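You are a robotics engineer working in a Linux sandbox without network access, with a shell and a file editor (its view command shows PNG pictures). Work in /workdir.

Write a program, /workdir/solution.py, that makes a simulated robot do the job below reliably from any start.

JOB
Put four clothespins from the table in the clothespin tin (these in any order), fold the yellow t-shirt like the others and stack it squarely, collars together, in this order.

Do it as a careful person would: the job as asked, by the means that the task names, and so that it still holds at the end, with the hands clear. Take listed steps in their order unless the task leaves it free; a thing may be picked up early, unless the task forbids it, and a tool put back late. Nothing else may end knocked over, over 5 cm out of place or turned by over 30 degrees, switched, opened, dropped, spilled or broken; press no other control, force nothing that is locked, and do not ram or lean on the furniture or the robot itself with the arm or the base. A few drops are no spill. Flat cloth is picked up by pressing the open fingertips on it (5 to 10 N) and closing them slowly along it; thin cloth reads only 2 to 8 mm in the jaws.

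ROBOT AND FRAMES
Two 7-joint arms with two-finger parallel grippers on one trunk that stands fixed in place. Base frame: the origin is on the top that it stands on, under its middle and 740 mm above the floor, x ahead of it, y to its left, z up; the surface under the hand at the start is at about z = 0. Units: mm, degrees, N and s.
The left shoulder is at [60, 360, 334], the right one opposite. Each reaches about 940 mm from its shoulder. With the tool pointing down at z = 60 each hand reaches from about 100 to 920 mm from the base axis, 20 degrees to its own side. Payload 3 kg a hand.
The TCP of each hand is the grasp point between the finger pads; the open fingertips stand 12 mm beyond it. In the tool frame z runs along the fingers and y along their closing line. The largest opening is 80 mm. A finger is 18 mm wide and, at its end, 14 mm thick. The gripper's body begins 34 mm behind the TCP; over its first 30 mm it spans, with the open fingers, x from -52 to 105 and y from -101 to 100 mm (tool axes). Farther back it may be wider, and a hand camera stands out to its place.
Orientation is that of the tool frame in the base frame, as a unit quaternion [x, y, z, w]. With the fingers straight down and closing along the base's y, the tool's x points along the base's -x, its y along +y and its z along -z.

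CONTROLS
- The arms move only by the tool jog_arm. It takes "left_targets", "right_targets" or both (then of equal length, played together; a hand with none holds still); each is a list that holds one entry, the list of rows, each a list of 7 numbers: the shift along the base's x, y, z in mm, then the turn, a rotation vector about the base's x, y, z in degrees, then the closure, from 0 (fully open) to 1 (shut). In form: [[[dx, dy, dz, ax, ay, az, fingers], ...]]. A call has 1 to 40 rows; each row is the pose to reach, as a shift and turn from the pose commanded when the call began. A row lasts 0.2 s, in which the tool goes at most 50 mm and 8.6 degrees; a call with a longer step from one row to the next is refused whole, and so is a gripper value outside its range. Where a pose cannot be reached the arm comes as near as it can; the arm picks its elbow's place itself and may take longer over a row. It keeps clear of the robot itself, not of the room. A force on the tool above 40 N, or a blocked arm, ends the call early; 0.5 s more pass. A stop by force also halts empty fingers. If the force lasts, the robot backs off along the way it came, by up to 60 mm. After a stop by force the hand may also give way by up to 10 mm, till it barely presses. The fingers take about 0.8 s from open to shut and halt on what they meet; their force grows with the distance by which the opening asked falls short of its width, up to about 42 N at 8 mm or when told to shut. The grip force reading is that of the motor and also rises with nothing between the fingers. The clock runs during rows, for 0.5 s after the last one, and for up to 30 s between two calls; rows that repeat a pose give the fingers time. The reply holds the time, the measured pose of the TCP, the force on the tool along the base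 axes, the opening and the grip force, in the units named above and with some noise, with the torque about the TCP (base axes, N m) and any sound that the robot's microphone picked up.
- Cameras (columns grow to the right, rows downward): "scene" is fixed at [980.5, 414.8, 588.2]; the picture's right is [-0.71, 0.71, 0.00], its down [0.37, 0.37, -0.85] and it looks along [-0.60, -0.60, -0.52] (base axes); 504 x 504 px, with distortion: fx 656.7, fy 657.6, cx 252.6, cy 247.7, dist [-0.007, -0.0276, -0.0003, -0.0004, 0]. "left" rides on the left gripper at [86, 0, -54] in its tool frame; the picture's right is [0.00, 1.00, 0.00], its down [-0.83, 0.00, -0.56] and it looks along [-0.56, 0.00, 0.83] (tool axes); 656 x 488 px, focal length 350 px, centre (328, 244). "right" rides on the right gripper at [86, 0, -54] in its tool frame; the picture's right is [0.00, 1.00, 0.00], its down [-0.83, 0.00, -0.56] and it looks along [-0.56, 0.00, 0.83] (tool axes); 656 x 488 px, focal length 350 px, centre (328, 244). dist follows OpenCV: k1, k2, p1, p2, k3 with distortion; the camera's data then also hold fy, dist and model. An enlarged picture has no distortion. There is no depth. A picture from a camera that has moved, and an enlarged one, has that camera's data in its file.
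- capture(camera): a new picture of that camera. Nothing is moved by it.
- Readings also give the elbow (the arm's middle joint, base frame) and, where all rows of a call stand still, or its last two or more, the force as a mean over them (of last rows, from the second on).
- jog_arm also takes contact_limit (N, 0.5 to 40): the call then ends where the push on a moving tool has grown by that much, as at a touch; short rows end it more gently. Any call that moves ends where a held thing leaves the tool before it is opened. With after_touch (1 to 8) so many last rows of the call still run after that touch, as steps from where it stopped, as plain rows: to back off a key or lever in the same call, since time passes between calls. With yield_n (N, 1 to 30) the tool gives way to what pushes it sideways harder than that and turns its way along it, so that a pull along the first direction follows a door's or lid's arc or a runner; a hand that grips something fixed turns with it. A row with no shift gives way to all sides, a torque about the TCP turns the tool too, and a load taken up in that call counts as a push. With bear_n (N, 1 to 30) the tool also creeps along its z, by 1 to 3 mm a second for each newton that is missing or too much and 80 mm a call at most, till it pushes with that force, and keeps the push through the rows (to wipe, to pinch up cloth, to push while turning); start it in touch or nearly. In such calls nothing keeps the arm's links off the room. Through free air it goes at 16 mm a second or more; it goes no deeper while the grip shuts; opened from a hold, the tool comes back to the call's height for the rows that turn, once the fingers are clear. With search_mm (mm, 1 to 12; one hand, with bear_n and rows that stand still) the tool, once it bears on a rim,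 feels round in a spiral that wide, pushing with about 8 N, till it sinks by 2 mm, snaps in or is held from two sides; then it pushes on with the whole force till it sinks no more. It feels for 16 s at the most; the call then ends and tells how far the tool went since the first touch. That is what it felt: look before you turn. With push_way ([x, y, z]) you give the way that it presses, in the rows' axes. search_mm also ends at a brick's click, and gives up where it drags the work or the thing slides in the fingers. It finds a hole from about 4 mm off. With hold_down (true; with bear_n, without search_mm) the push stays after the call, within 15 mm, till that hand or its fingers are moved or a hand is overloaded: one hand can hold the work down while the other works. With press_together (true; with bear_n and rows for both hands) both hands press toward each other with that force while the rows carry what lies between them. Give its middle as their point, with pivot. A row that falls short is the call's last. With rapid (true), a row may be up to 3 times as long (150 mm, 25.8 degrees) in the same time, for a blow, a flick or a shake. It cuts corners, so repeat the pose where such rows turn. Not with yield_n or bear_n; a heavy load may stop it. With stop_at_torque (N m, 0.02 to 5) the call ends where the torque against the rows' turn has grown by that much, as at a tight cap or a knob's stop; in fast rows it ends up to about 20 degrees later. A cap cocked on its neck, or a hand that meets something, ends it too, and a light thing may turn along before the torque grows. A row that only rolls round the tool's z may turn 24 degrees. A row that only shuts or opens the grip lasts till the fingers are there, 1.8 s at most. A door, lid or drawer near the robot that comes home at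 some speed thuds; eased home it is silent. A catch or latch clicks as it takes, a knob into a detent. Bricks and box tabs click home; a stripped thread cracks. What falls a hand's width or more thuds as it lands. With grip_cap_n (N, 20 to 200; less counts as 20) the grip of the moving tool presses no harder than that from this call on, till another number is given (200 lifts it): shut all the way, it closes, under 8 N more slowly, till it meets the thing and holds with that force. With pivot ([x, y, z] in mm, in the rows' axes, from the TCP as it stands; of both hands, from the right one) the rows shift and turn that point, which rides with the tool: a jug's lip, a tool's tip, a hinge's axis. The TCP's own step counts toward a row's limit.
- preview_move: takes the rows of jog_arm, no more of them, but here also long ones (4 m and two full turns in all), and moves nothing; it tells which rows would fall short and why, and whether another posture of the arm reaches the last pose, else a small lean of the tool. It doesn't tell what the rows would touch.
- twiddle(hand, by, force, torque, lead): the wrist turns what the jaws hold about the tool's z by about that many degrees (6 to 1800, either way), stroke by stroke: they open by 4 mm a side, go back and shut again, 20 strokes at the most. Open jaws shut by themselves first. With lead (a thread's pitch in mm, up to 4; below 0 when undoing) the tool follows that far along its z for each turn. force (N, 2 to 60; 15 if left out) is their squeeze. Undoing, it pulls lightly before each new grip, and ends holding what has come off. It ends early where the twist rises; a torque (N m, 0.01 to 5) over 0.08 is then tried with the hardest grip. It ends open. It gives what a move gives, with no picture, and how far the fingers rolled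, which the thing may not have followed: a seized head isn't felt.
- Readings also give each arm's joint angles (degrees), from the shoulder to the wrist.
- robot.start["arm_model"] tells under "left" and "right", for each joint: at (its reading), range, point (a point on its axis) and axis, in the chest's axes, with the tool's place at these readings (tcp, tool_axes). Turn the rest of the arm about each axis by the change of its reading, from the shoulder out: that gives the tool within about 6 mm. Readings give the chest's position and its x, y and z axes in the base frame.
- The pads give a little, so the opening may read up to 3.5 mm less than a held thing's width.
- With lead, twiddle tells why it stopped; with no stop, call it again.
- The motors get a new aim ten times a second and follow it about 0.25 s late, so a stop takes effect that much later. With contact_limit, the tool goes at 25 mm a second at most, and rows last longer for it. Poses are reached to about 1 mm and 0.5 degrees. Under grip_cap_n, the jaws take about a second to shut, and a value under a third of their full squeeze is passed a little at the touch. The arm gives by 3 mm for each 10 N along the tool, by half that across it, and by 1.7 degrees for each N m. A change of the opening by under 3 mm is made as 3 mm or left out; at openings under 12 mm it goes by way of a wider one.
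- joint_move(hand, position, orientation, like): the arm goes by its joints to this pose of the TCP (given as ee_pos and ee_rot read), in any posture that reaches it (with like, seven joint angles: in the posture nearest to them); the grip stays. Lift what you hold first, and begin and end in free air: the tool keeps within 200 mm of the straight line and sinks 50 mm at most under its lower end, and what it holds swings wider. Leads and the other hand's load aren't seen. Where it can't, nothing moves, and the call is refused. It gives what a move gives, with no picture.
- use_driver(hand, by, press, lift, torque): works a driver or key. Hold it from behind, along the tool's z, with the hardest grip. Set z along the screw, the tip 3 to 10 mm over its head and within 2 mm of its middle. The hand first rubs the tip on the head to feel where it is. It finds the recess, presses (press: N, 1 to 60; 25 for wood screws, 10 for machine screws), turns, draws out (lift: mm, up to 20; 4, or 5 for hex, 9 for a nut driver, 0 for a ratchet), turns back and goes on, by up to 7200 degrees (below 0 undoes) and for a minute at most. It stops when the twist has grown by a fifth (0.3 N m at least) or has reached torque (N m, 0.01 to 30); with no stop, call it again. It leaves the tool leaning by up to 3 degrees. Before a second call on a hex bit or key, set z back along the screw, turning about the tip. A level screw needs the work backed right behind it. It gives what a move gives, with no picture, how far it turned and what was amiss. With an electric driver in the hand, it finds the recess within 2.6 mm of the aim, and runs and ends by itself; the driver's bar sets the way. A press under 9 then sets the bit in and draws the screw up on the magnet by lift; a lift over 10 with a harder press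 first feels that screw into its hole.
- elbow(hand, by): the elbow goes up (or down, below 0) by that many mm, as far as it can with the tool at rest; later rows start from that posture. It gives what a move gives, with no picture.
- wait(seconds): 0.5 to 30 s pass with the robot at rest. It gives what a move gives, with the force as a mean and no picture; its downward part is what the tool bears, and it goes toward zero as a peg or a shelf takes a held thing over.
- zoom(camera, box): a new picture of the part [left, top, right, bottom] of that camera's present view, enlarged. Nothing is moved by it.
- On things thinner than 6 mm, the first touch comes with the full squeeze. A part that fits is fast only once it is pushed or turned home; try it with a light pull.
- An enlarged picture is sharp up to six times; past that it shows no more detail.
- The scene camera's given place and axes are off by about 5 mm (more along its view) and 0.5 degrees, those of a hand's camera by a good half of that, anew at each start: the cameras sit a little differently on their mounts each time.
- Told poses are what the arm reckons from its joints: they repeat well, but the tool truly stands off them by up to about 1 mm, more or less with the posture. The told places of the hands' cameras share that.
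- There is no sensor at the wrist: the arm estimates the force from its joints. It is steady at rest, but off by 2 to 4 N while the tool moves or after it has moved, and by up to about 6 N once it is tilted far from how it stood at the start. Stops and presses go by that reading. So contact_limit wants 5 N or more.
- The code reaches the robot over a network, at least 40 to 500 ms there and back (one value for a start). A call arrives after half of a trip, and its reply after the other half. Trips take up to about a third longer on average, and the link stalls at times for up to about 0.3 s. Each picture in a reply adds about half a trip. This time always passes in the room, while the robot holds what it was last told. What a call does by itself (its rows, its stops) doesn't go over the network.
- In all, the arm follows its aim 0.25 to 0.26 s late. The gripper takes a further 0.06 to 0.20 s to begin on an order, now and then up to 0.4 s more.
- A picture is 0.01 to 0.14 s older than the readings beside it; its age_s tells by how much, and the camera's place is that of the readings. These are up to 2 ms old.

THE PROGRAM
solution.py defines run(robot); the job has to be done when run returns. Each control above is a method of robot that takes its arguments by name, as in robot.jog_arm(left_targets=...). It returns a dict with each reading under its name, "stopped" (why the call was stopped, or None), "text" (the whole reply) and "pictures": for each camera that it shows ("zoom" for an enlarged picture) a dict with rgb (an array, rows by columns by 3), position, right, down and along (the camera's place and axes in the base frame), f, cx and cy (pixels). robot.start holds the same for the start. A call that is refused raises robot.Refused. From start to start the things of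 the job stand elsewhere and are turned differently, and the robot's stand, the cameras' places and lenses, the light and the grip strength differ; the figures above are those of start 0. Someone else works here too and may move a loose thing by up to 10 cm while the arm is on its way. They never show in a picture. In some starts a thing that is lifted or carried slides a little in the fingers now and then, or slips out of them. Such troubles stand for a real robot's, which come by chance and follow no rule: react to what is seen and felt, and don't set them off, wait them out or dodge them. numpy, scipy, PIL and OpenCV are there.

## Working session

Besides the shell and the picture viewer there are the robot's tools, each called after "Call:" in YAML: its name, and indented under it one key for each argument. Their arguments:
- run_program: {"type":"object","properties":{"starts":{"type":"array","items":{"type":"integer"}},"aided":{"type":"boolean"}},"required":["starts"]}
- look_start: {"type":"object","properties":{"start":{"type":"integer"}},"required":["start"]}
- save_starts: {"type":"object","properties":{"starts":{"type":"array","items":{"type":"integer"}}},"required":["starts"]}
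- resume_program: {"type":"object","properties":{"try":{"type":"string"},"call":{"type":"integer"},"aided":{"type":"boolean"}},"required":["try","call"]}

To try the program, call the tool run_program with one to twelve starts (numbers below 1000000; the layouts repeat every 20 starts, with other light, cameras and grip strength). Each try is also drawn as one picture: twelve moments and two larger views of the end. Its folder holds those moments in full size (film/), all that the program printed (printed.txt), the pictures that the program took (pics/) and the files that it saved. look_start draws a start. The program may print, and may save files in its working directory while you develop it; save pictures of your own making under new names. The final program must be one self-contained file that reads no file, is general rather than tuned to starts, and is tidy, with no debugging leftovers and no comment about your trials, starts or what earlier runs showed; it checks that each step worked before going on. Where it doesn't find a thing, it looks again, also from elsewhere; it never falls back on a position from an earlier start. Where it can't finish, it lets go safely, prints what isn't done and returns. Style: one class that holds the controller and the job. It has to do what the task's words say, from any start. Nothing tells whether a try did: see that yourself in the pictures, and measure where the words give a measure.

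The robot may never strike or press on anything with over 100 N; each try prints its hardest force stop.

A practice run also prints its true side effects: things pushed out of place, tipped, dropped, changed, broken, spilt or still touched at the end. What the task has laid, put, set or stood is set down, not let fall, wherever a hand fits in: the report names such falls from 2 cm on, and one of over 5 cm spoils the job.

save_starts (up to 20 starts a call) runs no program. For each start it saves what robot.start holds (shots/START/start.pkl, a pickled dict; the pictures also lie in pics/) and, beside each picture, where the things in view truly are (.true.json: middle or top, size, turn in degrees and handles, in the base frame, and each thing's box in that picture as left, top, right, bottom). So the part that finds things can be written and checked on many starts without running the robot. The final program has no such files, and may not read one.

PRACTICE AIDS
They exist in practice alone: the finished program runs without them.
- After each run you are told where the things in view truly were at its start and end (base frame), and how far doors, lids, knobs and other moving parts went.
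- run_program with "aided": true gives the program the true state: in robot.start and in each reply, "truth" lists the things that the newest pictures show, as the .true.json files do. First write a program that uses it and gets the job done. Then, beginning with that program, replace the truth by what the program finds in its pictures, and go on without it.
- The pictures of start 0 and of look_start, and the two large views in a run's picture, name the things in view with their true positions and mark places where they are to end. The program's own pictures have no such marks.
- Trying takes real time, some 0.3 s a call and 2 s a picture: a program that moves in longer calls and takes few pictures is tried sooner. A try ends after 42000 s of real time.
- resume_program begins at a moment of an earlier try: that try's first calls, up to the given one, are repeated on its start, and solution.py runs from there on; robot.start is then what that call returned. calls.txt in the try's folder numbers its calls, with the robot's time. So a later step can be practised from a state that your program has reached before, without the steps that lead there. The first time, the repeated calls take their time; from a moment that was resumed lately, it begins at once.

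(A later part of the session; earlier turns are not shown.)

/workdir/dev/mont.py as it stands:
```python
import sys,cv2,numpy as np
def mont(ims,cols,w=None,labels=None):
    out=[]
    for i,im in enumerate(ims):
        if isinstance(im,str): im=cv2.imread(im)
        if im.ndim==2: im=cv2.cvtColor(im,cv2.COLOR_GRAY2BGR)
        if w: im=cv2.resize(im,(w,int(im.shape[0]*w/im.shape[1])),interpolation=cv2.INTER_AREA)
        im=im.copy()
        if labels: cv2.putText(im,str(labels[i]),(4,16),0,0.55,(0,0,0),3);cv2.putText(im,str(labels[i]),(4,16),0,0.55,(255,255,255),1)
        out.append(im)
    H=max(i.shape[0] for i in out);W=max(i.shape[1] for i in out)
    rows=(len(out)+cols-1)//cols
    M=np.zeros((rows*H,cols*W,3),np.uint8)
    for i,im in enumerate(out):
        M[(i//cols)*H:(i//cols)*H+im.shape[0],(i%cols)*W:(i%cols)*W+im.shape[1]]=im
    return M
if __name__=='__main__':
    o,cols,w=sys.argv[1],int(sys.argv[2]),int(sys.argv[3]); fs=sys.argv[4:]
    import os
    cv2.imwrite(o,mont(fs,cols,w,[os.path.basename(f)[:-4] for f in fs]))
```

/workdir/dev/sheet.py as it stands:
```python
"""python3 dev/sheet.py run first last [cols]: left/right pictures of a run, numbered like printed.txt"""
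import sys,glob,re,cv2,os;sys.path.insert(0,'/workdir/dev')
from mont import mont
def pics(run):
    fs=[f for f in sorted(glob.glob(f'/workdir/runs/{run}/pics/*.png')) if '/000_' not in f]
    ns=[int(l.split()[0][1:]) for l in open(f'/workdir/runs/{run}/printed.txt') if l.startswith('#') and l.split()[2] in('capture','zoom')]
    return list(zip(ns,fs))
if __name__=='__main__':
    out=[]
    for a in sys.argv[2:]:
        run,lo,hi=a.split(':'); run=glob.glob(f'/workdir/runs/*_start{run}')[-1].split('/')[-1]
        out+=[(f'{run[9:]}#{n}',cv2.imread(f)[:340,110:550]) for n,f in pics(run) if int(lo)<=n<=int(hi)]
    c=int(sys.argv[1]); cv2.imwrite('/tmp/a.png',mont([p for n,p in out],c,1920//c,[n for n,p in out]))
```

```bash
cd /workdir; grep -h "stopped in row" runs/012_start*/printed.txt | grep "^#" | grep -v "contact_limit" | cut -c1-900; head -5 runs/012_start69/calls.txt | cut -c1-400; grep -n "^16[45]\b" runs/012_start69/calls.txt | cut -c1-1200
```

```text
#182 push_pile jog_arm real19 t=528.2 30r  L[472. 363.  20.] w79.9 F[1. 0. 3.] j[-30.  25.  27. 145.  87.  17.  25.] stopped in row 18 (left hand): the force on the tool passed its limit at 40 N (the readings are from after the stop); the commanded pose is now the measured one stops so far: 1, the hardest at 40 N | stopped in row 18 (left hand): the force on the tool passed its limit at 40 N (the readings are from after the stop); the commanded pose is now the measured one
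#145 push_pile jog_arm real25 t=368.5 18r  R[647.  97.  23.] w77.9 F[-0.  2. -1.] j[29. 57.  7. 81. 37. 39. 79.] stopped in row 18 (right hand): the force on the tool passed its limit at 40 N (the readings are from after the stop); the commanded pose is now the measured one stops so far: 1, the hardest at 40 N | stopped in row 18 (right hand): the force on the tool passed its limit at 40 N (the readings are from after the stop); the commanded pose is now the measured one
#239 push_pile jog_arm real21 t=635.3 22r  L[525. 438.  20.] w80.0 F[ 1. -0. -0.] j[-21.  28.  14. 135. -83.  35. -33.] stopped in row 22 (left hand): the force on the tool passed its limit at 40 N (the readings are from after the stop); the commanded pose is now the measured one stops so far: 1, the hardest at 40 N | stopped in row 22 (left hand): the force on the tool passed its limit at 40 N (the readings are from after the stop); the commanded pose is now the measured one
#105 hang jog_arm real16 t=249.8 11r  L[300. 138.  15.] w4.3 F[-0.  0.  2.] j[ 36.  19.  -4. 162. -46.  -2. -12.] R[ 300. -135.   15.] w3.8 F[-1. -3.  8.] j[ 37.  19.  -4. 162. -39.  -2. -16.] stopped in row 1 (left hand): the force on the tool passed its limit at 47 N (the readings are from after the stop); the commanded pose is now the measured one stops so far: 1, the hardest at 47 N | stopped in row 1 (left hand): the force on the tool passed its limit at 47 N (the readings are from after the stop); the commanded pose is now the measured one
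#150 push_pile jog_arm real19 t=382.4 33r  L[467. 401.  23.] w80.0 F[ 0. -2.  0.] j[-45.  26.  35. 147.  70.  16.  33.] stopped in row 18 (left hand): the force on the tool passed its limit at 40 N (the readings are from after the stop); the commanded pose is now the measured one stops so far: 1, the hardest at 40 N | stopped in row 18 (left hand): the force on the tool passed its limit at 40 N (the readings are from after the stop); the commanded pose is now the measured one
#159 push_pile jog_arm real16 t=405.5 17r  L[470. 355.  22.] w80.0 F[-1.  0. -1.] j[  5.  22.   0. 144. -70.  32. -27.] stopped in row 15 (left hand): the force on the tool passed its limit at 40 N (the readings are from after the stop); the commanded pose is now the measured one stops so far: 2, the hardest at 40 N | stopped in row 15 (left hand): the force on the tool passed its limit at 40 N (the readings are from after the stop); the commanded pose is now the measured one
#165 push_pile jog_arm real10 t=418.7 9r  L[453. 409.  23.] w80.0 F[0. 0. 0.] j[ -21.   21.   16.  148. -100.   32.  -26.] stopped in row 9 (left hand): the force on the tool passed its limit at 40 N (the readings are from after the stop); the commanded pose is now the measured one stops so far: 3, the hardest at 40 N | stopped in row 9 (left hand): the force on the tool passed its limit at 40 N (the readings are from after the stop); the commanded pose is now the measured one
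1 2.4 s jog_arm
2 2.7 s capture
3 6.1 s jog_arm
4 6.3 s capture
5 7.7 s jog_arm
164:164 415.9 s jog_arm
165:165 418.7 s jog_arm
```

```bash
cd /workdir; grep -h "push_pile" runs/009_*/printed.txt runs/011_*/printed.txt | cut -c1-200 | head -70; cat dev/exp3.py
```

```text
#57 push_pile jog_arm real8 t=88.0 17r  L[425. 656.  79.] w80.1 F[1. 0. 1.] j[-24.  22. -22. 132.  51.  50.  31.]  
#58 push_pile jog_arm real13 t=91.9 17r  L[540. 488.  22.] w79.8 F[0. 4. 8.] j[-11.  34. -10. 120.  38.  52.  22.]  
#59 push_pile jog_arm real4 t=93.5 5r  L[546. 514. 168.] w80.1 F[ 0. -0.  1.] j[-10.  18. -15. 119.  29.  68.  31.]  
#62 push_pile jog_arm real12 t=99.7 15r  L[484. 248.  80.] w80.1 F[ 0. -1. -0.] j[ 14.  16.   8. 141. -54.  41. -36.]  
#63 push_pile jog_arm real111 t=103.7 17r  L[546. 433.  20.] w80.1 F[ 2. -2.  1.] j[ -1.  32.  -1. 125. -39.  44. -31.]  
#64 push_pile jog_arm real29 t=105.2 5r  L[561. 408. 170.] w80.1 F[ 2. -0. -0.] j[ -0.  14.   3. 125. -30.  61. -40.]  
#57 push_pile jog_arm real20 t=103.9 15r  L[528. 598.  79.] w79.9 F[1. 0. 0.] j[ -7.  30. -28. 121.  52.  58.  31.]  
#58 push_pile jog_arm real15 t=107.0 11r  L[607. 476.  19.] w79.9 F[ 0. -0. -1.] j[  0.  45. -20. 102.  37.  65.  17.]  
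#59 push_pile jog_arm real10 t=109.0 5r  L[623. 501. 170.] w79.9 F[ 2. -0. -2.] j[ -0.  32. -23.  98.  30.  80.  23.]  
#62 push_pile jog_arm real21 t=116.0 16r  L[486. 261.  80.] w79.9 F[-1.  1. -1.] j[ 23.  14.  -4. 144. -59.  34. -40.]  
#63 push_pile jog_arm real63 t=119.0 11r  L[576. 351.  19.] w79.9 F[-1.  0. -1.] j[ 14.  34.  -6. 121. -36.  43. -37.]  
#64 push_pile jog_arm real6 t=120.9 5r  L[583. 321. 170.] w79.9 F[-0. -0. -2.] j[ 15.  16.  -3. 122. -31.  59. -44.]  
#73 push_pile jog_arm real6 t=156.7 11r  L[605. 714.  81.] w79.9 F[-0.  0.  1.] j[-21.  55. -24.  73.  34.  85.  16.]  
#74 push_pile jog_arm real24 t=160.7 17r  L[513. 471.  17.] w79.9 F[-0.  1. -0.] j[  1.  35. -20. 122.  35.  56.  10.]  
#75 push_pile jog_arm real6 t=162.2 5r  L[531. 496. 171.] w79.9 F[-0. -0.  1.] j[  2.  19. -25. 119.  24.  72.  18.]  
#78 push_pile jog_arm real9 t=168.6 17r  L[389. 256.  79.] w79.9 F[ 2. -2.  1.] j[ 26.   4.  -3. 160. -71.  31. -31.]  
#79 push_pile jog_arm real53 t=172.6 17r  L[518. 476.  19.] w79.9 F[ 1. -2. -1.] j[  7.  29. -21. 136. -88.  16. -35.]  
#80 push_pile jog_arm real4 t=174.1 5r  L[507. 446. 170.] w79.9 F[ 2. -1. -1.] j[  9.  -1. -16. 149. -60.  31. -66.]  
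#57 push_pile jog_arm real10 t=98.7 17r  L[439. 655.  80.] w80.1 F[-2. -0. -0.] j[-18.  24. -27. 132.  55.  51.  32.]  
#58 push_pile jog_arm real26 t=102.6 17r  L[564. 490.  22.] w79.8 F[-1.  5.  6.] j[ -6.  37. -16. 116.  43.  55.  23.]  
#59 push_pile jog_arm real8 t=104.3 5r  L[568. 516. 168.] w80.1 F[-0.  0. -1.] j[ -5.  22. -21. 115.  33.  69.  32.]  
#62 push_pile jog_arm real27 t=111.0 15r  L[523. 242.  80.] w80.1 F[ 1.  2. -0.] j[ 21.  20.  -0. 134. -46.  43. -40.]  
#63 push_pile jog_arm real78 t=114.9 17r  L[574. 440.  19.] w80.1 F[ 0. -1. -0.] j[  5.  36.  -7. 119. -31.  46. -35.]  
#64 push_pile jog_arm real6 t=116.5 5r  L[588. 414. 170.] w80.1 F[-1.  1. -1.] j[  7.  19.  -5. 118. -27.  63. -41.]  
#57 push_pile jog_arm real7 t=85.8 15r  L[501. 737.  80.] w80.0 F[ 1. -2. -1.] j[-20.  42. -31. 102.  47.  71.  25.]  
#58 push_pile jog_arm real16 t=89.8 17r  L[547. 473.  19.] w80.0 F[ 0.  1. -0.] j[  3.  38. -21. 116.  37.  59.  11.]  
#59 push_pile jog_arm real10 t=91.3 5r  L[564. 499. 170.] w80.0 F[ 1. -1. -2.] j[  3.  24. -26. 111.  27.  76.  19.]  
#62 push_pile jog_arm real12 t=97.5 17r  L[424. 261.  79.] w80.0 F[ 1.  1. -0.] j[ 27.   8.  -7. 154. -68.  31. -35.]  
#63 push_pile jog_arm real80 t=101.4 17r  L[550. 488.  19.] w80.0 F[-0. -0. -2.] j[  4.  32. -14. 128. -47.  31. -43.]  
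#64 push_pile jog_arm real7 t=103.0 5r  L[555. 459. 171.] w80.0 F[ 1.  1. -2.] j[  6.  11. -10. 132. -38.  49. -54.]  
#57 push_pile jog_arm real15 t=108.4 11r  L[549. 656.  80.] w80.0 F[4. 0. 2.] j[-20.  41. -18.  98.  26.  73.  14.]  
#58 push_pile jog_arm real33 t=112.7 17r  L[467. 478.  19.] w80.0 F[3. 3. 2.] j[-10.  28. -11. 132.  34.  49.  12.]  
#59 push_pile jog_arm real12 t=114.6 5r  L[481. 506. 171.] w80.0 F[4. 0. 1.] j[ -8.  11. -18. 129.  22.  67.  22.]  
#62 push_pile jog_arm real22 t=122.2 17r  L[365. 253.  79.] w80.0 F[0. 1. 2.] j[ 16.   3.  10. 162. -66.  34. -28.]  
#63 push_pile jog_arm real59 t=126.4 17r  L[443. 425.  20.] w80.0 F[ 0. -2.  2.] j[   0.   21.   -9.  148. -104.   22.  -21.]  
#64 push_pile jog_arm real5 t=128.5 5r  L[431. 398. 170.] w80.0 F[-2. -0.  0.] j[  4. -13.  -6. 163. -64.  32. -61.]  
#45 push_pile jog_arm real21 t=339.9 14r  L[578. 725.  80.] w79.9 F[-0. -2.  0.] j[-43.  46.   3.  87.  20.  70.  36.]  
#46 push_pile jog_arm real50 t=347.4 33r  L[604. 144.  19.] w79.9 F[ 1. -0. -2.] j[ -4.  40.  24. 119.  44.  20.  64.]  
#47 push_pile jog_arm real14 t=350.1 5r  L[603. 175. 189.] w79.9 F[-0. -1. -2.] j[ -9.  15.  23. 126.  39.  38.  75.]  
#70 push_pile jog_arm real18 t=397.4 22r  R[ 624. -103.   81.] w77.7 F[-3. -2. -2.] j[ 13.  33.   8. 114.  47.  34.  66.]  
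#71 push_pile jog_arm real65 t=401.3 15r  R[605. 134.  18.] w77.7 F[ 0. -4. -1.] j[34. 55.  8. 87. 42. 29. 86.]  
#72 push_pile jog_arm real25 t=403.2 5r  R[607. 104. 190.] w77.7 F[ 0. -2. -2.] j[32. 33.  5. 98. 38. 40. 92.]  
#76 push_pile jog_arm real14 t=415.0 14r  L[608.  98.  80.] w79.9 F[ 0. -1.  1.] j[ 18.  42.  16.  97. -38.  68. -32.]  
#77 push_pile jog_arm real99 t=420.4 22r  L[567. 472.  19.] w79.9 F[-0. -1. -1.] j[ -6.  32.  -2. 127. -64.  32. -42.]  
#78 push_pile jog_arm real22 t=422.3 5r  L[567. 440. 190.] w79.9 F[ 0. -2. -2.] j[ -7.   7.   4. 134. -44.  46. -61.]  


class Exp(Housework):
    def run(self, pins=True):
        global PILE_PARK
        PILE_PARK = 385
        try:
            self.fill_tin(); home = self.tin; print('home', home)
            self.slide_tin(TIN_PARK, 0); print('parked', self.tin)
            self.withdraw(*SIDE)
            self.now = self.robot.joint_move(hand='right', position=self.now['right_ee_pos'], orientation=self.now['right_ee_rot'], like=list(REST_JOINTS))
            self.look_at_pile(); first = self.pile; goal = self.pile_park(); print('pile', first, 'goal', goal)
            self.push_pile(*goal); self.look_at_pile(); print('pile', self.pile)
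            self.push_pile(*first); self.look_at_pile(); print('pile', self.pile)
            self.withdraw('left')
            self.slide_tin(*home); print('back', self.tin)
            self.withdraw(*SIDE)
        except Exception:
            import traceback; traceback.print_exc(file=sys.stdout)


def run(robot):
    Exp(Logged(robot)).run()
```

```bash
cd /workdir; rm -f /tmp/a.png; python3 dev/sheet.py 4 64:186:222 67:140:175; grep "^#1[6-9][0-9] \|^#2[01][0-9] " runs/012_start64/printed.txt | cut -c1-250 | tail -45
```

```text
#175 overview capture real2 
#176 pinch jog_arm real36 t=470.0 20r  L[624. 203.  19.] w29.8 F[1. 0. 0.] j[  5.  38.  10. 117. -14.  26.  26.] R[307. 158.  20.] w31.3 F[-0. -2.  1.] j[ 38.  40.  24. 118. -32.  29.  84.]  
#177 pinch jog_arm real39 t=472.0 6r {'bear_n': 7} L[626. 191.  16.] w3.8 F[1. 2. 7.] j[  6.  39.  10. 116. -14.  26.  28.] R[308. 147.  15.] w2.5 F[-2. -3.  6.] j[ 38.  39.  23. 120. -33.  27.  84.]  
#178 fold_over jog_arm real40 t=474.4 8r  L[631.  42.  23.] w3.6 F[0. 0. 0.] j[ 19.  46.  10. 100. -13.  36.  39.] R[311.  48.  24.] w2.5 F[-0. -1.  1.] j[ 31.  29.  22. 137. -34.  19.  81.]  
#179 release jog_arm real33 t=476.6 4r  L[631.  43. 110.] w33.6 F[ 2. -0. -0.] j[ 18.  35.  12. 103. -10.  42.  38.] R[312.  48. 111.] w33.6 F[ 0. -4.  2.] j[ 22.  15.  34. 141. -19.  28.  70.]  
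#180 withdraw jog_arm real8 t=479.7 11r  L[480. 380. 270.] w33.6 F[1. 1. 1.] j[ -8. -17.   6. 147.   2.  50. -65.] R[ 480. -381.  270.] w33.6 F[-2. -2.  2.] j[ -6. -17.   4. 147.   2.  50. -64.]  
#181 overview jog_arm real7 t=482.5 9r  L[537.  69. 506.] w33.6 F[ 1.  1. -1.] j[  7.  19.  26.  67.   5. 116.  35.]  
#182 overview capture real2 
#183 pinch jog_arm real17 t=487.4 17r  L[ 318. -147.   19.] w30.7 F[0. 0. 1.] j[ 38.  39.  23. 119. -32.  28.  87.] R[ 633. -171.   20.] w30.4 F[ 1. -2.  0.] j[ 12.  39.   6. 113.  -8.  28.  21.]  
#184 pinch jog_arm real31 t=489.4 6r {'bear_n': 7} L[ 319. -136.   14.] w2.5 F[ 0. -1.  6.] j[ 37.  38.  22. 121. -33.  26.  87.] R[ 635. -159.   16.] w4.2 F[ 0. -3.  6.] j[ 13.  40.   6. 112.  -8.  28.  22.]  
#185 fold_over jog_arm real38 t=492.0 8r  L[315. -30.  24.] w2.5 F[-1.  1.  0.] j[ 30.  28.  21. 139. -34.  18.  83.] R[628.  -2.  23.] w4.2 F[-2. -3.  1.] j[26. 48.  7. 96. -8. 37. 35.]  
#186 release jog_arm real35 t=494.1 4r  L[315. -32. 111.] w33.6 F[2. 0. 0.] j[ 20.  13.  35. 143. -17.  26.  71.] R[629.  -3. 111.] w34.0 F[-0. -2.  4.] j[26. 38.  7. 98. -7. 44. 34.]  
#187 withdraw jog_arm real8 t=497.2 11r  L[480. 380. 270.] w33.6 F[0. 1. 1.] j[ -5. -17.   3. 147.   1.  50. -64.] R[ 480. -381.  270.] w34.0 F[-0. -4.  0.] j[ -2. -17.  -1. 147.  -0.  50. -62.]  
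#188 overview jog_arm real7 t=499.8 9r  L[536.  69. 507.] w33.6 F[ 1.  1. -1.] j[  9.  19.  23.  67.   6. 116.  34.]  
#189 overview capture real2 
#190 pinch jog_arm real29 t=504.7 18r  L[690.  97.  28.] w39.5 F[ 0.  1. -0.] j[  5.  51.  20.  92. -24.  41. -52.] R[694. -50.  27.] w40.1 F[-1. -2.  2.] j[ 20.  52.   8.  86.  -9.  43. -61.]  
#191 pinch jog_arm real114 t=506.7 6r {'bear_n': 7} L[673.  97.  20.] w2.1 F[2. 0. 4.] j[  5.  50.  20.  96. -25.  38. -50.] R[677. -50.  22.] w0.0 F[ 1. -4.  2.] j[ 20.  50.   8.  90.  -9.  40. -60.]  
#192 release jog_arm real97 t=508.8 4r  L[672.  97. 104.] w34.0 F[-1.  1. -1.] j[  2.  40.  24.  99. -21.  45. -52.] R[677. -50. 106.] w34.0 F[-2. -5.  0.] j[ 19.  41.   9.  93.  -8.  46. -60.]  
#193 pinch jog_arm real17 t=510.2 3r  L[684.  96.  27.] w52.1 F[ 0.  0. -1.] j[  5.  50.  20.  94. -24.  41. -51.] R[689. -49.  28.] w52.1 F[-2. -1.  3.] j[ 19.  52.   8.  87.  -9.  42. -60.]  
#194 pinch jog_arm real32 t=512.2 6r {'bear_n': 7} L[660.  96.  20.] w1.9 F[1. 1. 3.] j[  5.  48.  20.  99. -25.  37. -49.] R[665. -50.  24.] w1.9 F[-1. -1.  2.] j[ 20.  49.   8.  93. -10.  39. -59.]  
#195 fold_over jog_arm real65 t=516.6 18r  L[286.  82.  34.] w1.9 F[1. 1. 2.] j[ 22.  17.  19. 158. -42.   8.  -7.] R[292. -63.  35.] w1.9 F[-1. -1.  0.] j[ 36.  17.  10. 157. -26.   7. -21.]  
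#196 release jog_arm real34 t=518.8 4r  L[287.  83. 119.] w33.8 F[ 0. -0. -1.] j[  6.  -7.  48. 164.  14.  22. -47.] R[292. -63. 118.] w33.8 F[-1. -3.  1.] j[ 25.  -2.  28. 161.   3.  21. -42.]  
#197 withdraw jog_arm real7 t=521.5 9r  L[480. 380. 270.] w33.8 F[0. 0. 1.] j[-19. -18.  16. 147.   6.  50. -68.] R[ 481. -381.  270.] w33.8 F[ 0. -2.  1.] j[ -1. -17.  -2. 147.  -0.  50. -63.]  
#198 overview jog_arm real6 t=523.9 8r  L[426.  69. 456.] w33.8 F[ 1.  1. -0.] j[-14.  -5.  44. 102.  15. 102.  30.]  
#199 overview capture real2 
#200 look_at_pile jog_arm real8 t=527.7 12r  L[606. 575. 396.] w33.8 F[ 0. -1.  1.] j[-35.  23.  21.  77. -14. 105. -15.]  
#201 look_at_pile capture real1 
#202 push_pile jog_arm real7 t=531.2 12r  L[609. 710.  80.] w79.8 F[1. 2. 1.] j[-43.  53.   9.  74.   9.  79.  29.]  
#203 push_pile jog_arm real29 t=539.0 34r  L[642. 122.  18.] w79.8 F[-1.  2.  1.] j[ -2.  44.  22. 111.  37.  23.  71.]  
#204 push_pile jog_arm real4 t=540.8 5r  L[641. 154. 190.] w79.8 F[1. 2. 0.] j[ -6.  21.  22. 118.  34.  39.  80.]  
#205 look_at_pile jog_arm real7 t=544.0 12r  L[607.  69. 395.] w79.8 F[ 1.  0. -0.] j[  4.  31.  30.  67.  -3. 106.  33.]  
#206 look_at_pile capture real2 
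#207 withdraw jog_arm real5 t=546.8 8r  L[479. 381. 271.] w79.8 F[-0.  2. -1.] j[-20. -18.  17. 147.   7.  51. -68.]  
#208 overview jog_arm real6 t=549.3 8r  L[458.  69. 456.] w79.8 F[ 0.  2. -1.] j[-11.   2.  42.  97.  11. 102.  32.]  
#209 overview capture real1 
#210 pinch jog_arm real21 t=554.3 18r  L[467.  86.  33.] w33.6 F[1. 1. 2.] j[  6.  29.  24. 136. -32.  21. -32.] R[469. -59.  33.] w33.8 F[ 0. -3.  1.] j[ 25.  28.  10. 134. -14.  19. -44.]  
#211 pinch jog_arm real66 t=556.8 6r {'bear_n': 7} L[453.  86.  26.] w5.0 F[2. 0. 3.] j[  8.  29.  22. 137. -33.  19. -30.] R[455. -59.  27.] w3.8 F[-1. -2.  2.] j[ 26.  28.   9. 136. -15.  18. -43.]  
#212 slide_on_pile jog_arm real140 t=561.2 16r  L[743. 100.  68.] w4.8 F[-0.  0.  1.] j[ -1.  56.  29.  78. -31.  53. -51.] R[753. -46.  69.] w3.1 F[-1. -3.  2.] j[ 18.  59.  10.  67. -11.  55. -64.]  
#213 release jog_arm real53 t=563.1 4r  L[744.  98. 155.] w33.8 F[1. 2. 0.] j[ -6.  51.  38.  78. -32.  62. -50.] R[751. -47. 155.] w34.2 F[-1. -3.  0.] j[ 17.  51.  12.  69. -10.  62. -64.]  
#214 withdraw jog_arm real19 t=566.7 10r  L[480. 381. 269.] w33.8 F[-1.  0. -1.] j[-42. -22.  39. 147.  17.  52. -76.] R[ 482. -380.  271.] w34.2 F[ 1. -2.  0.] j[ -4. -17.   2. 147.   1.  50. -64.]  
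#215 withdraw joint_move real11 t=568.9 {'hand': 'left', 'position': [480.4, 380.6, 269.3], 'orientation': [0.502, 0.865, 0.003, 0.001], 'like': [0, -17, 0, 143, 0, 52, -60]} L[481. 381. 269.] w33.8 F[1. 0. 1.] j[ -1. -17.  -2. 147.  -1.  50. -62.]  
#216 overview jog_arm real11 t=571.2 8r  L[606.  69. 396.] w33.8 F[-0.  1. -2.] j[ 15.  29.  14.  68.   5. 105.  29.]  
#217 overview capture real2 
#218 let_go jog_arm real6 t=573.8 3r  L[607.  70. 396.] w33.8 F[ 1.  1. -0.] j[16. 11. 13. 95. -2. 74. 30.] R[ 481. -380.  270.] w34.2 F[ 1. -3.  4.] j[ -4. -17.   2. 147.   1.  50. -64.]  
#219 withdraw jog_arm real9 t=576.4 8r  L[479. 380. 270.] w33.8 F[1. 0. 0.] j[  4. -17.  -6. 147.  -2.  50. -61.]  
```

View /tmp/a.png

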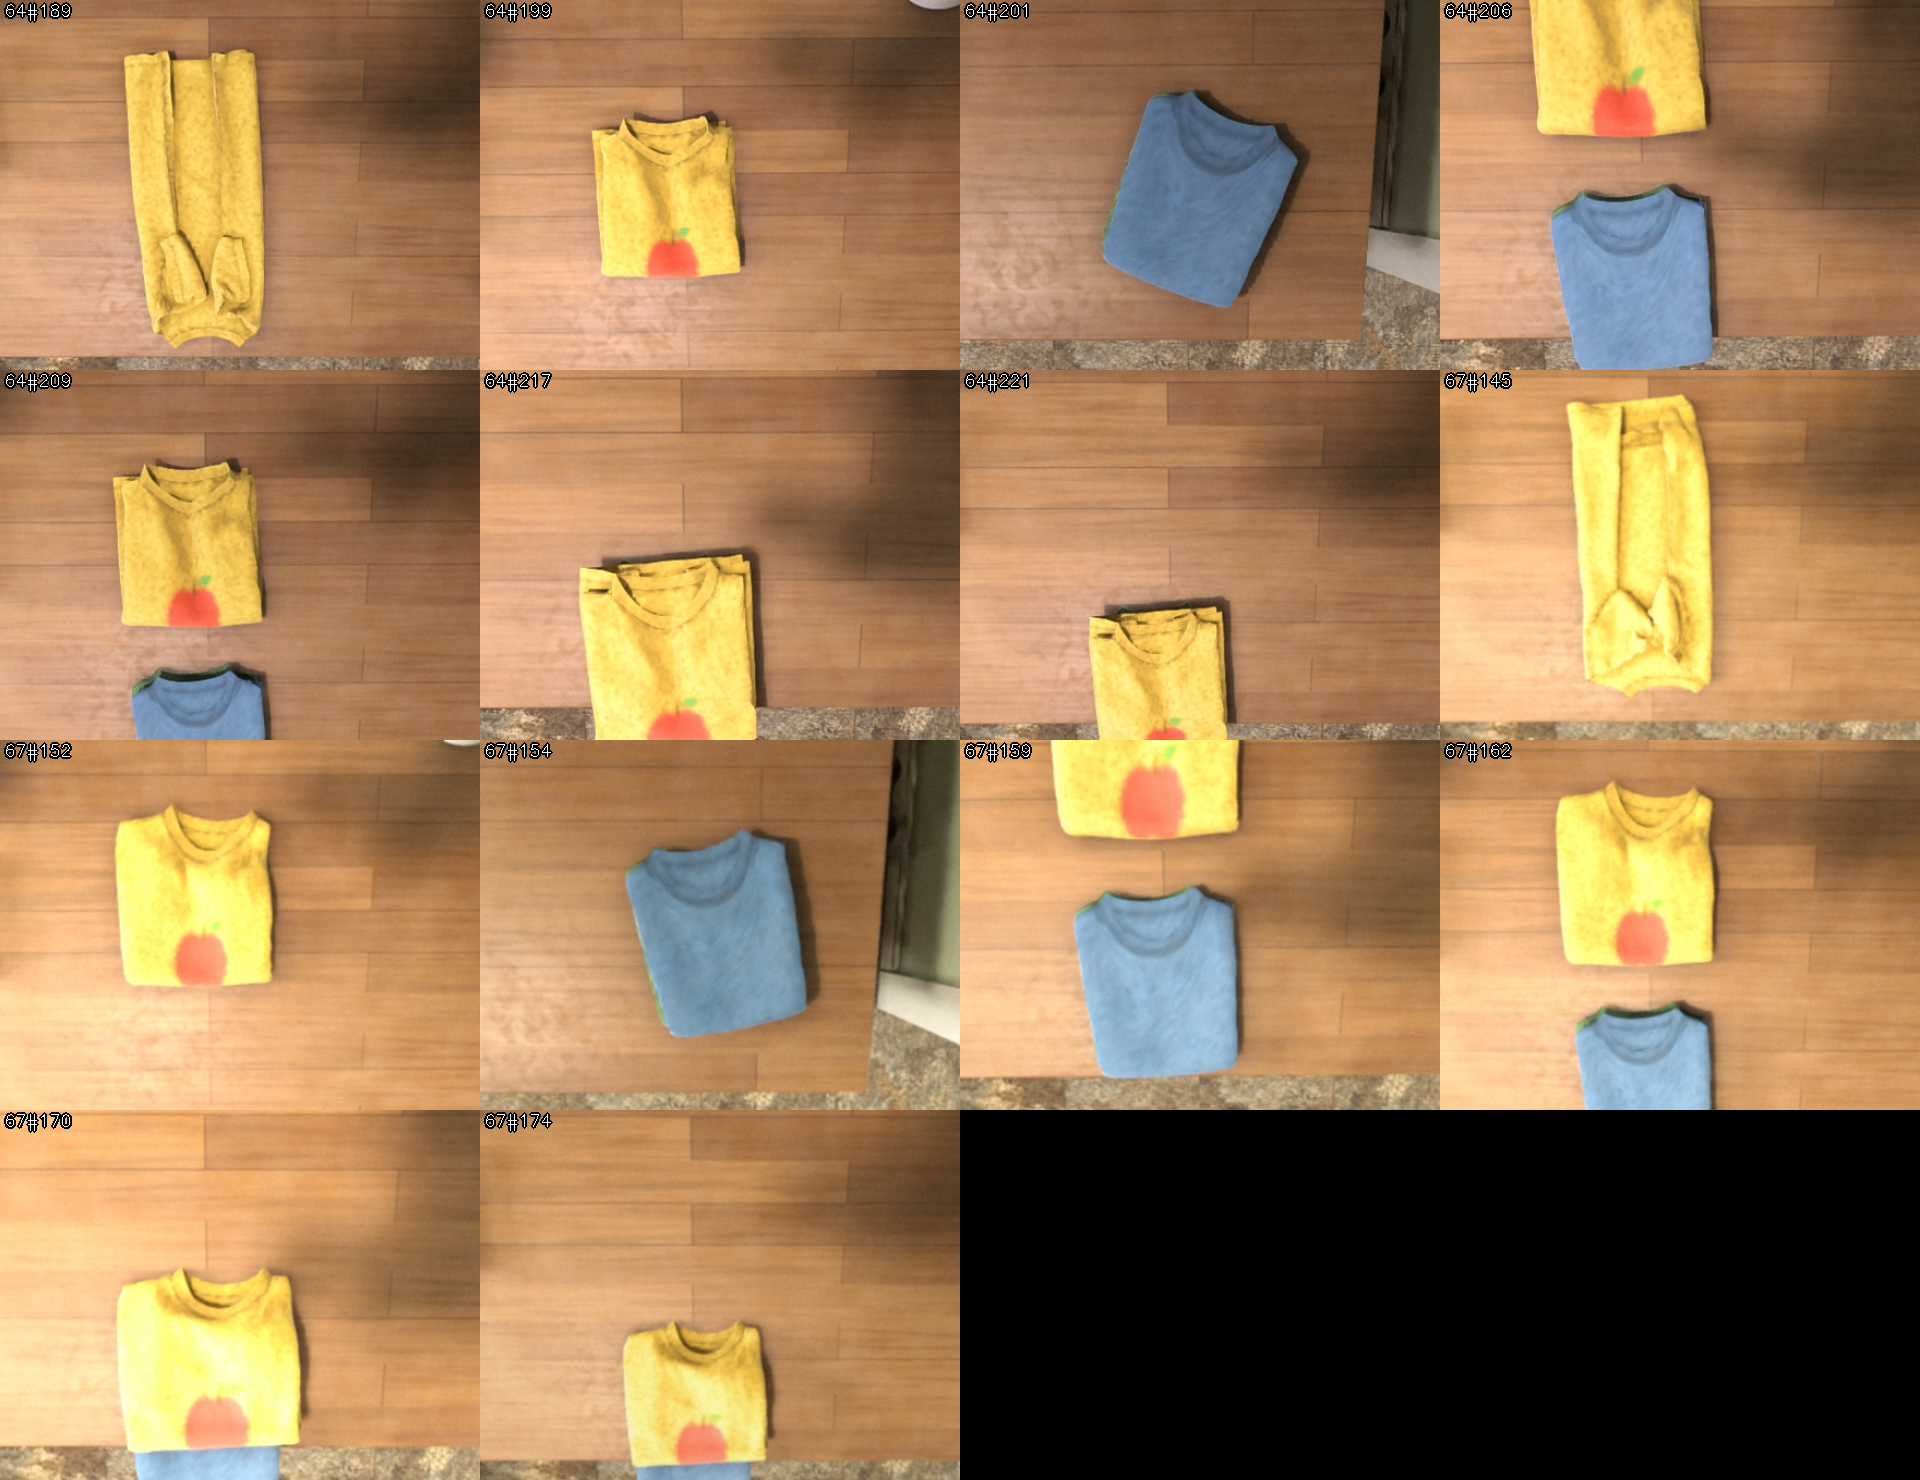

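```bash
cd /workdir; rm -f /tmp/a.png; python3 dev/sheet.py 5 69:85:146 61:85:121 67:110:138; grep -n "pinch jog_arm.*bear_n" runs/012_start*/printed.txt | sed -E 's/j\[[^]]*\]//g; s/runs.012_start//; s/.printed.txt:[0-9]+:/ /; s/pinch jog_arm real[0-9]+//' | cut -c1-150
```

```text
60 #62  t=106.6 6r {'bear_n': 7} L[495. 250.  16.] w4.3 F[-1. -2.  8.]   
60 #66  t=121.5 6r {'bear_n': 7} R[559. -63.  17.] w5.3 F[-0.  0.  7.]   
60 #71  t=137.7 6r {'bear_n': 7} L[589. 112.  14.] w3.0 F[1. 1. 8.]   
60 #76  t=153.6 6r {'bear_n': 7} R[ 538. -189.   15.] w3.6 F[-0. -1.  7.]   
60 #86  t=184.3 6r {'bear_n': 7} L[515.   8.  18.] w4.0 F[2. 0. 7.]  R[ 674. -258.   15.] w4.3 F[1. 0. 7.]   
60 #95  t=213.8 6r {'bear_n': 7} L[316. 165.  15.] w3.0 F[ 2. -2.  7.]  R[ 330. -110.   15.] w3.6 F[-1.  1.  5.]   
60 #105  t=251.5 6r {'bear_n': 7} L[ 689. -108.   14.] w4.3 F[-0. -2.  8.]  R[338.  67.  15.] w4.0 F[-1. -2.  7.]   
60 #114  t=292.8 6r {'bear_n': 7} L[456. 151.  15.] w2.3 F[ 1. -1.  7.]  R[594. -88.  14.] w3.3 F[-0.  0.  7.]   
60 #123  t=326.6 6r {'bear_n': 7} L[616.  22.  14.] w4.6 F[-1. -1.  7.]  R[346.  59.  16.] w3.3 F[ 1. -1.  9.]   
60 #132  t=359.3 6r {'bear_n': 7} L[589. 175.  14.] w2.6 F[-1.  0.  7.]  R[671. -85.  14.] w2.3 F[-2. -1.  7.]   
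60 #143  t=410.4 6r {'bear_n': 7} L[619.  39.  14.] w3.6 F[1. 1. 7.]  R[345.  74.  16.] w4.6 F[0. 1. 8.]   
60 #151  t=447.5 6r {'bear_n': 7} L[304. 144.  15.] w4.0 F[1. 1. 7.]  R[ 301. -138.   14.] w4.3 F[0. 1. 7.]   
60 #159  t=472.1 6r {'bear_n': 7} L[621. 173.  17.] w4.0 F[1. 1. 6.]  R[307. 143.  16.] w3.0 F[0. 1. 7.]   
60 #166  t=489.3 6r {'bear_n': 7} L[ 312. -135.   16.] w3.0 F[-0. -3.  5.]  R[ 618. -163.   17.] w4.0 F[ 2. -3.  8.]   
60 #173  t=505.9 6r {'bear_n': 7} L[660.  90.  25.] w1.7 F[2. 0. 3.]  R[657. -56.  24.] w1.7 F[1. 1. 1.]   
60 #202  t=580.0 6r {'bear_n': 7} L[416.  80.  21.] w2.3 F[-1. -0.  7.]   stops so far: 1, the hardest at 40 N
60 #206  t=597.5 6r {'bear_n': 7} R[616. -26.  15.] w4.0 F[0. 0. 8.]   stops so far: 1, the hardest at 40 N
60 #211  t=616.9 6r {'bear_n': 7} L[518. 134.  17.] w5.0 F[-2. -1.  7.]   stops so far: 1, the hardest at 40 N
60 #216  t=638.7 6r {'bear_n': 7} R[ 558. -108.   16.] w8.2 F[-2. -0.  7.]   stops so far: 1, the hardest at 40 N
60 #221  t=657.4 6r {'bear_n': 7} L[567. 134.  14.] w4.0 F[-2. -0.  7.]   stops so far: 1, the hardest at 40 N
60 #231  t=690.6 6r {'bear_n': 7} L[681. 225.  14.] w4.6 F[1. 1. 8.]  R[486.   0.  16.] w3.3 F[-1. -0.  6.]   stops so far: 1, the hardest at 40 N
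61 #62  t=119.0 6r {'bear_n': 7} L[452. 249.  19.] w4.0 F[ 1. -0.  6.]   
61 #66  t=133.1 6r {'bear_n': 7} R[565. -77.  16.] w2.1 F[-2.  2. 10.]   
61 #71  t=152.0 6r {'bear_n': 7} L[600. 152.  16.] w3.4 F[-1.  1.  8.]   
61 #81  t=189.7 6r {'bear_n': 7} L[671. 236.  16.] w4.4 F[-1.  0.  7.]  R[413. -90.  16.] w3.8 F[3. 1. 7.]   
61 #92  t=224.9 6r {'bear_n': 7} L[332. 131.  15.] w3.4 F[-1. -2.  7.]  R[ 333. -146.   15.] w3.4 F[1. 4. 7.]   
61 #100  t=250.7 6r {'bear_n': 7} L[632. 170.  17.] w3.6 F[-0.  4.  8.]  R[312. 139.  15.] w2.9 F[-2.  5.  5.]   
61 #107  t=268.6 6r {'bear_n': 7} L[ 318. -138.   16.] w3.1 F[-2. -3.  8.]  R[ 625. -169.   17.] w3.4 F[-1. -0.  6.]   
61 #114  t=286.8 6r {'bear_n': 7} L[673.  76.  20.] w0.4 F[-1.  1.  3.]  R[674. -71.  21.] w2.1 F[2. 3. 2.]   
61 #131  t=336.4 6r {'bear_n': 7} L[471.  60.  26.] w3.8 F[0. 2. 3.]  R[469. -87.  28.] w0.0 F[2. 4. 3.]   
61 #134  t=342.4 6r {'bear_n': 7} L[458.  59.  27.] w4.0 F[0. 1. 2.]  R[457. -87.  28.] w0.0 F[2. 3. 2.]   
64 #66  t=126.4 6r {'bear_n': 7} L[476. 251.  16.] w4.0 F[ 2. -1.  7.]   
64 #70  t=149.0 6r {'bear_n': 7} R[622. -81.  15.] w3.8 F[-2. -1.  7.]   
64 #75  t=171.6 6r {'bear_n': 7} L[593. 172.  14.] w3.1 F[-0.  0.  7.]   
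64 #85  t=206.8 6r {'bear_n': 7} L[410. 114.  16.] w4.0 F[-0.  0.  6.]  R[ 685. -236.   15.] w3.8 F[ 2. -2.  7.]   
64 #95  t=239.8 6r {'bear_n': 7} L[332. 149.  14.] w4.2 F[0. 0. 7.]  R[ 365. -129.   15.] w3.6 F[ 1. -4. 11.]   
64 #103  t=264.8 6r {'bear_n': 7} L[636. 169.  16.] w4.2 F[0. 2. 7.]  R[312. 140.  15.] w3.1 F[ 0. -1.  6.]   
64 #110  t=282.0 6r {'bear_n': 7} L[ 313. -132.   15.] w4.0 F[ 0. -2.  4.]  R[ 636. -158.   16.] w4.0 F[-2. -4.  6.]   
64 #117  t=299.3 6r {'bear_n': 7} L[677.  77.  20.] w1.9 F[1. 1. 3.]  R[687. -69.  22.] w0.0 F[-0. -2.  1.]   
64 #120  t=304.9 6r {'bear_n': 7} L[664.  77.  22.] w1.9 F[2. 1. 1.]  R[675. -69.  24.] w0.0 F[-0. -2.  1.]   
64 #134  t=334.9 6r {'bear_n': 7} L[527.  78.  18.] w3.1 F[ 1. -1.  7.]   
64 #138  t=349.8 6r {'bear_n': 7} R[490.  50.  16.] w5.2 F[-2. -3.  8.]   
64 #143  t=369.9 6r {'bear_n': 7} L[537. 136.  14.] w3.4 F[-0.  0.  6.]   
64 #148  t=386.1 6r {'bear_n': 7} R[ 491. -193.   15.] w4.0 F[-1. -4.  9.]   
64 #158  t=415.4 6r {'bear_n': 7} L[668. 253.  15.] w4.0 F[-0.  0.  7.]  R[ 434. -110.   16.] w3.4 F[-0. -2.  5.]   
64 #168  t=445.5 6r {'bear_n': 7} L[346. 126.  14.] w2.9 F[-1.  0.  8.]  R[ 333. -147.   15.] w2.3 F[-2. -2.  5.]   
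64 #177  t=472.0 6r {'bear_n': 7} L[626. 191.  16.] w3.8 F[1. 2. 7.]  R[308. 147.  15.] w2.5 F[-2. -3.  6.]   
64 #184  t=489.4 6r {'bear_n': 7} L[ 319. -136.   14.] w2.5 F[ 0. -1.  6.]  R[ 635. -159.   16.] w4.2 F[ 0. -3.  6.]   
64 #191  t=506.7 6r {'bear_n': 7} L[673.  97.  20.] w2.1 F[2. 0. 4.]  R[677. -50.  22.] w0.0 F[ 1. -4.  2.]   
64 #194  t=512.2 6r {'bear_n': 7} L[660.  96.  20.] w1.9 F[1. 1. 3.]  R[665. -50.  24.] w1.9 F[-1. -1.  2.]   
64 #211  t=556.8 6r {'bear_n': 7} L[453.  86.  26.] w5.0 F[2. 0. 3.]  R[455. -59.  27.] w3.8 F[-1. -2.  2.]   
64 #223  t=587.1 6r {'bear_n': 7} L[690.  18.  58.] w2.1 F[-0.  0.  8.]   
67 #62  t=105.3 6r {'bear_n': 7} L[488. 248.  16.] w4.1 F[2. 0. 6.]   
67 #66  t=118.5 6r {'bear_n': 7} R[583. -63.  17.] w6.4 F[-3. -1.  6.]   
67 #71  t=139.6 6r {'bear_n': 7} L[550. 142.  14.] w3.2 F[ 0. -1.  7.]   
67 #76  t=161.6 6r {'bear_n': 7} R[ 604. -175.   16.] w4.6 F[-0. -0.  7.]   
67 #87  t=187.6 6r {'bear_n': 7} L[406.  86.  16.] w3.8 F[-3.  2. 20.]  R[ 676. -250.   15.] w4.6 F[1. 0. 6.]   
67 #96  t=215.6 6r {'bear_n': 7} L[354. 145.  15.] w4.6 F[-0.  0.  4.]  R[ 338. -130.   15.] w2.9 F[-1. -1.  5.]   
67 #104  t=249.2 6r {'bear_n': 7} L[300. 138.  14.] w4.3 F[-3.  7. 26.]  R[ 299. -135.   15.] w3.8 F[ 0. -3.  9.]   
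67 #114  t=273.1 6r {'bear_n': 7} L[282. 133.  14.] w4.6 F[ 0. -1.  3.]  R[ 293. -140.   15.] w3.8 F[0. 1. 2.]   stops so far: 1, the hardest at 47 N
67 #125  t=311.6 6r {'bear_n': 7} L[613.  18.  15.] w4.9 F[-1.  1.  7.]  R[337.  69.  15.] w4.9 F[ 2. -3.  5.]   stops so far: 1, the hardest at 47 N
67 #133  t=335.1 6r {'bear_n': 7} L[587. 195.  16.] w4.1 F[-0.  2.  6.]  R[275. 139.  15.] w3.5 F[-0.  1.  5.]   stops so far: 1, the hardest at 47 N
67 #140  t=351.8 6r {'bear_n': 7} L[ 284. -138.   15.] w2.9 F[-0. -3.  6.]  R[ 603. -142.   17.] w3.8 F[-1. -3.  6.]   stops so far: 1, the hardest at
67 #147  t=368.4 6r {'bear_n': 7} L[647.  98.  24.] w1.4 F[ 0. -0.  0.]  R[642. -49.  23.] w2.3 F[ 1. -0. -1.]   stops so far: 1, the hardest at 47 N
67 #164  t=414.8 6r {'bear_n': 7} L[411.  80.  24.] w7.2 F[3. 0. 6.]  R[412. -66.  26.] w7.0 F[3. 1. 3.]   stops so far: 1, the hardest at 47 N
67 #176  t=441.4 6r {'bear_n': 7} L[688. -29.  63.] w7.2 F[-2. -0.  7.]   stops so far: 1, the hardest at 47 N
69 #62  t=114.4 6r {'bear_n': 7} L[489. 254.  16.] w4.2 F[-2.  2.  8.]   
69 #66  t=127.3 6r {'bear_n': 7} R[ 523. -168.   15.] w3.5 F[-2. -0.  8.]   
69 #71  t=144.9 6r {'bear_n': 7} L[544. 184.  17.] w4.0 F[-2. -1.  6.]   
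69 #82  t=177.7 6r {'bear_n': 7} L[691. 249.  15.] w4.0 F[-2. -2.  7.]  R[451. -59.  16.] w3.5 F[ 1. -1.  7.]   
69 #92  t=215.2 6r {'bear_n': 7} L[332. 121.  15.] w3.8 F[ 0. -1.  7.]  R[ 323. -155.   15.] w2.5 F[ 2. -2.  7.]   
69 #100  t=241.4 6r {'bear_n': 7} L[621. 193.  16.] w3.8 F[-3.  2.  7.]  R[295. 144.  15.] w1.5 F[1. 1. 2.]   
69 #115  t=277.9 6r {'bear_n': 7} L[318. 138.  15.] w2.5 F[-2.  2.  7.]  R[ 303. -135.   15.] w3.2 F[-0. -1.  7.]   
69 #124  t=311.3 6r {'bear_n': 7} L[615. 177.  15.] w4.8 F[-0.  2.  8.]  R[310. 138.  15.] w2.2 F[1. 0. 4.]   
69 #131  t=334.8 6r {'bear_n': 7} L[ 306. -140.   15.] w2.8 F[ 1. -0.  4.]  R[ 622. -180.   17.] w3.0 F[ 0. -2.  6.]   
69 #138  t=353.1 6r {'bear_n': 7} L[676.  66.  22.] w0.0 F[-0. -1.  1.]  R[677. -80.  24.] w0.0 F[ 2. -0.  2.]   
69 #141  t=358.7 6r {'bear_n': 7} L[665.  66.  24.] w2.0 F[-2. -1.  1.]  R[665. -80.  25.] w1.8 F[ 1. -0.  2.]   
72 #62  t=118.8 6r {'bear_n': 7} L[450. 251.  18.] w4.0 F[ 2. -2.  7.]   
72 #66  t=137.4 6r {'bear_n': 7} R[555. -61.  18.] w3.3 F[1. 2. 7.]   
72 #71  t=155.9 6r {'bear_n': 7} L[565. 140.  14.] w3.3 F[ 0. -1.  8.]   
72 #76  t=179.8 6r {'bear_n': 7} R[ 606. -146.   15.] w2.6 F[0. 1. 7.]   
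72 #86  t=218.8 6r {'bear_n': 7} L[676. 237.  16.] w5.0 F[-2. -1.  7.]  R[441. -38.  16.] w3.6 F[ 0. -0.  7.]   
72 #98  t=252.0 6r {'bear_n': 7} L[620. 172.  14.] w5.3 F[ 2. -2.  8.]   
72 #102  t=268.5 6r {'bear_n': 7} R[591. -96.  15.] w5.0 F[-1.  1.  8.]   
72 #107  t=290.5 6r {'bear_n': 7} L[560. 102.  16.] w3.6 F[ 0. -1.  5.]   
72 #112  t=310.1 6r {'bear_n': 7} R[ 573. -134.   15.] w2.3 F[ 1. -0.  8.]   
72 #122  t=352.8 6r {'bear_n': 7} L[667. 223.  17.] w2.3 F[ 0. -3.  7.]  R[421. -37.  16.] w3.6 F[ 2. -1.  6.]   
72 #132  t=392.0 6r {'bear_n': 7} L[340. 155.  15.] w4.0 F[ 2. -1.  2.]  R[ 341. -125.   15.] w2.3 F[ 1. -0.  3.]   
72 #141  t=428.0 6r {'bear_n': 7} L[612.  23.  13.] w3.0 F[-0. -3.  7.]  R[350.  72.  16.] w3.3 F[0. 0. 7.]   
72 #152  t=473.5 6r {'bear_n': 7} L[648. 126.  14.] w2.6 F[ 0. -2.  7.]  R[ 598. -125.   16.] w1.7 F[-0.  2.  8.]   
72 #164  t=505.4 6r {'bear_n': 7} L[473. 184.  21.] w5.0 F[1. 1. 5.]   
72 #168  t=524.6 6r {'bear_n': 7} R[592. -74.  18.] w4.0 F[-0.  1.  6.]   
72 #173  t=546.1 6r {'bear_n': 7} L[604.  82.  14.] w4.3 F[ 1. -2.  7.]   
72 #178  t=568.5 6r {'bear_n': 7} R[616. -88.  16.] w4.3 F[-1.  1.  6.]   
72 #183  t=584.8 6r {'bear_n': 7} L[543.  96.  18.] w3.6 F[ 1. -2.  7.]   
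72 #195  t=612.6 6r {'bear_n': 7} L[547. 108.  16.] w4.0 F[0. 0. 7.]   
72 #199  t=628.0 6r {'bear_n': 7} R[ 532. -128.   14.] w4.0 F[0. 2. 8.]   
72 #204  t=650.9 6r {'bear_n': 7} L[520. 164.  15.] w4.3 F[0. 1. 8.]   
72 #213  t=683.7 6r {'bear_n': 7} L[676. 242.  14.] w4.3 F[1. 1. 6.]  R[415. -85.  16.] w4.0 F[-0.  1.  7.]   
72 #223  t=720.0 6r {'bear_n': 7} L[343. 137.  14.] w4.0 F[-1.  1. 17.]  R[ 328. -140.   15.] w4.0 F[1. 1. 8.]   
```

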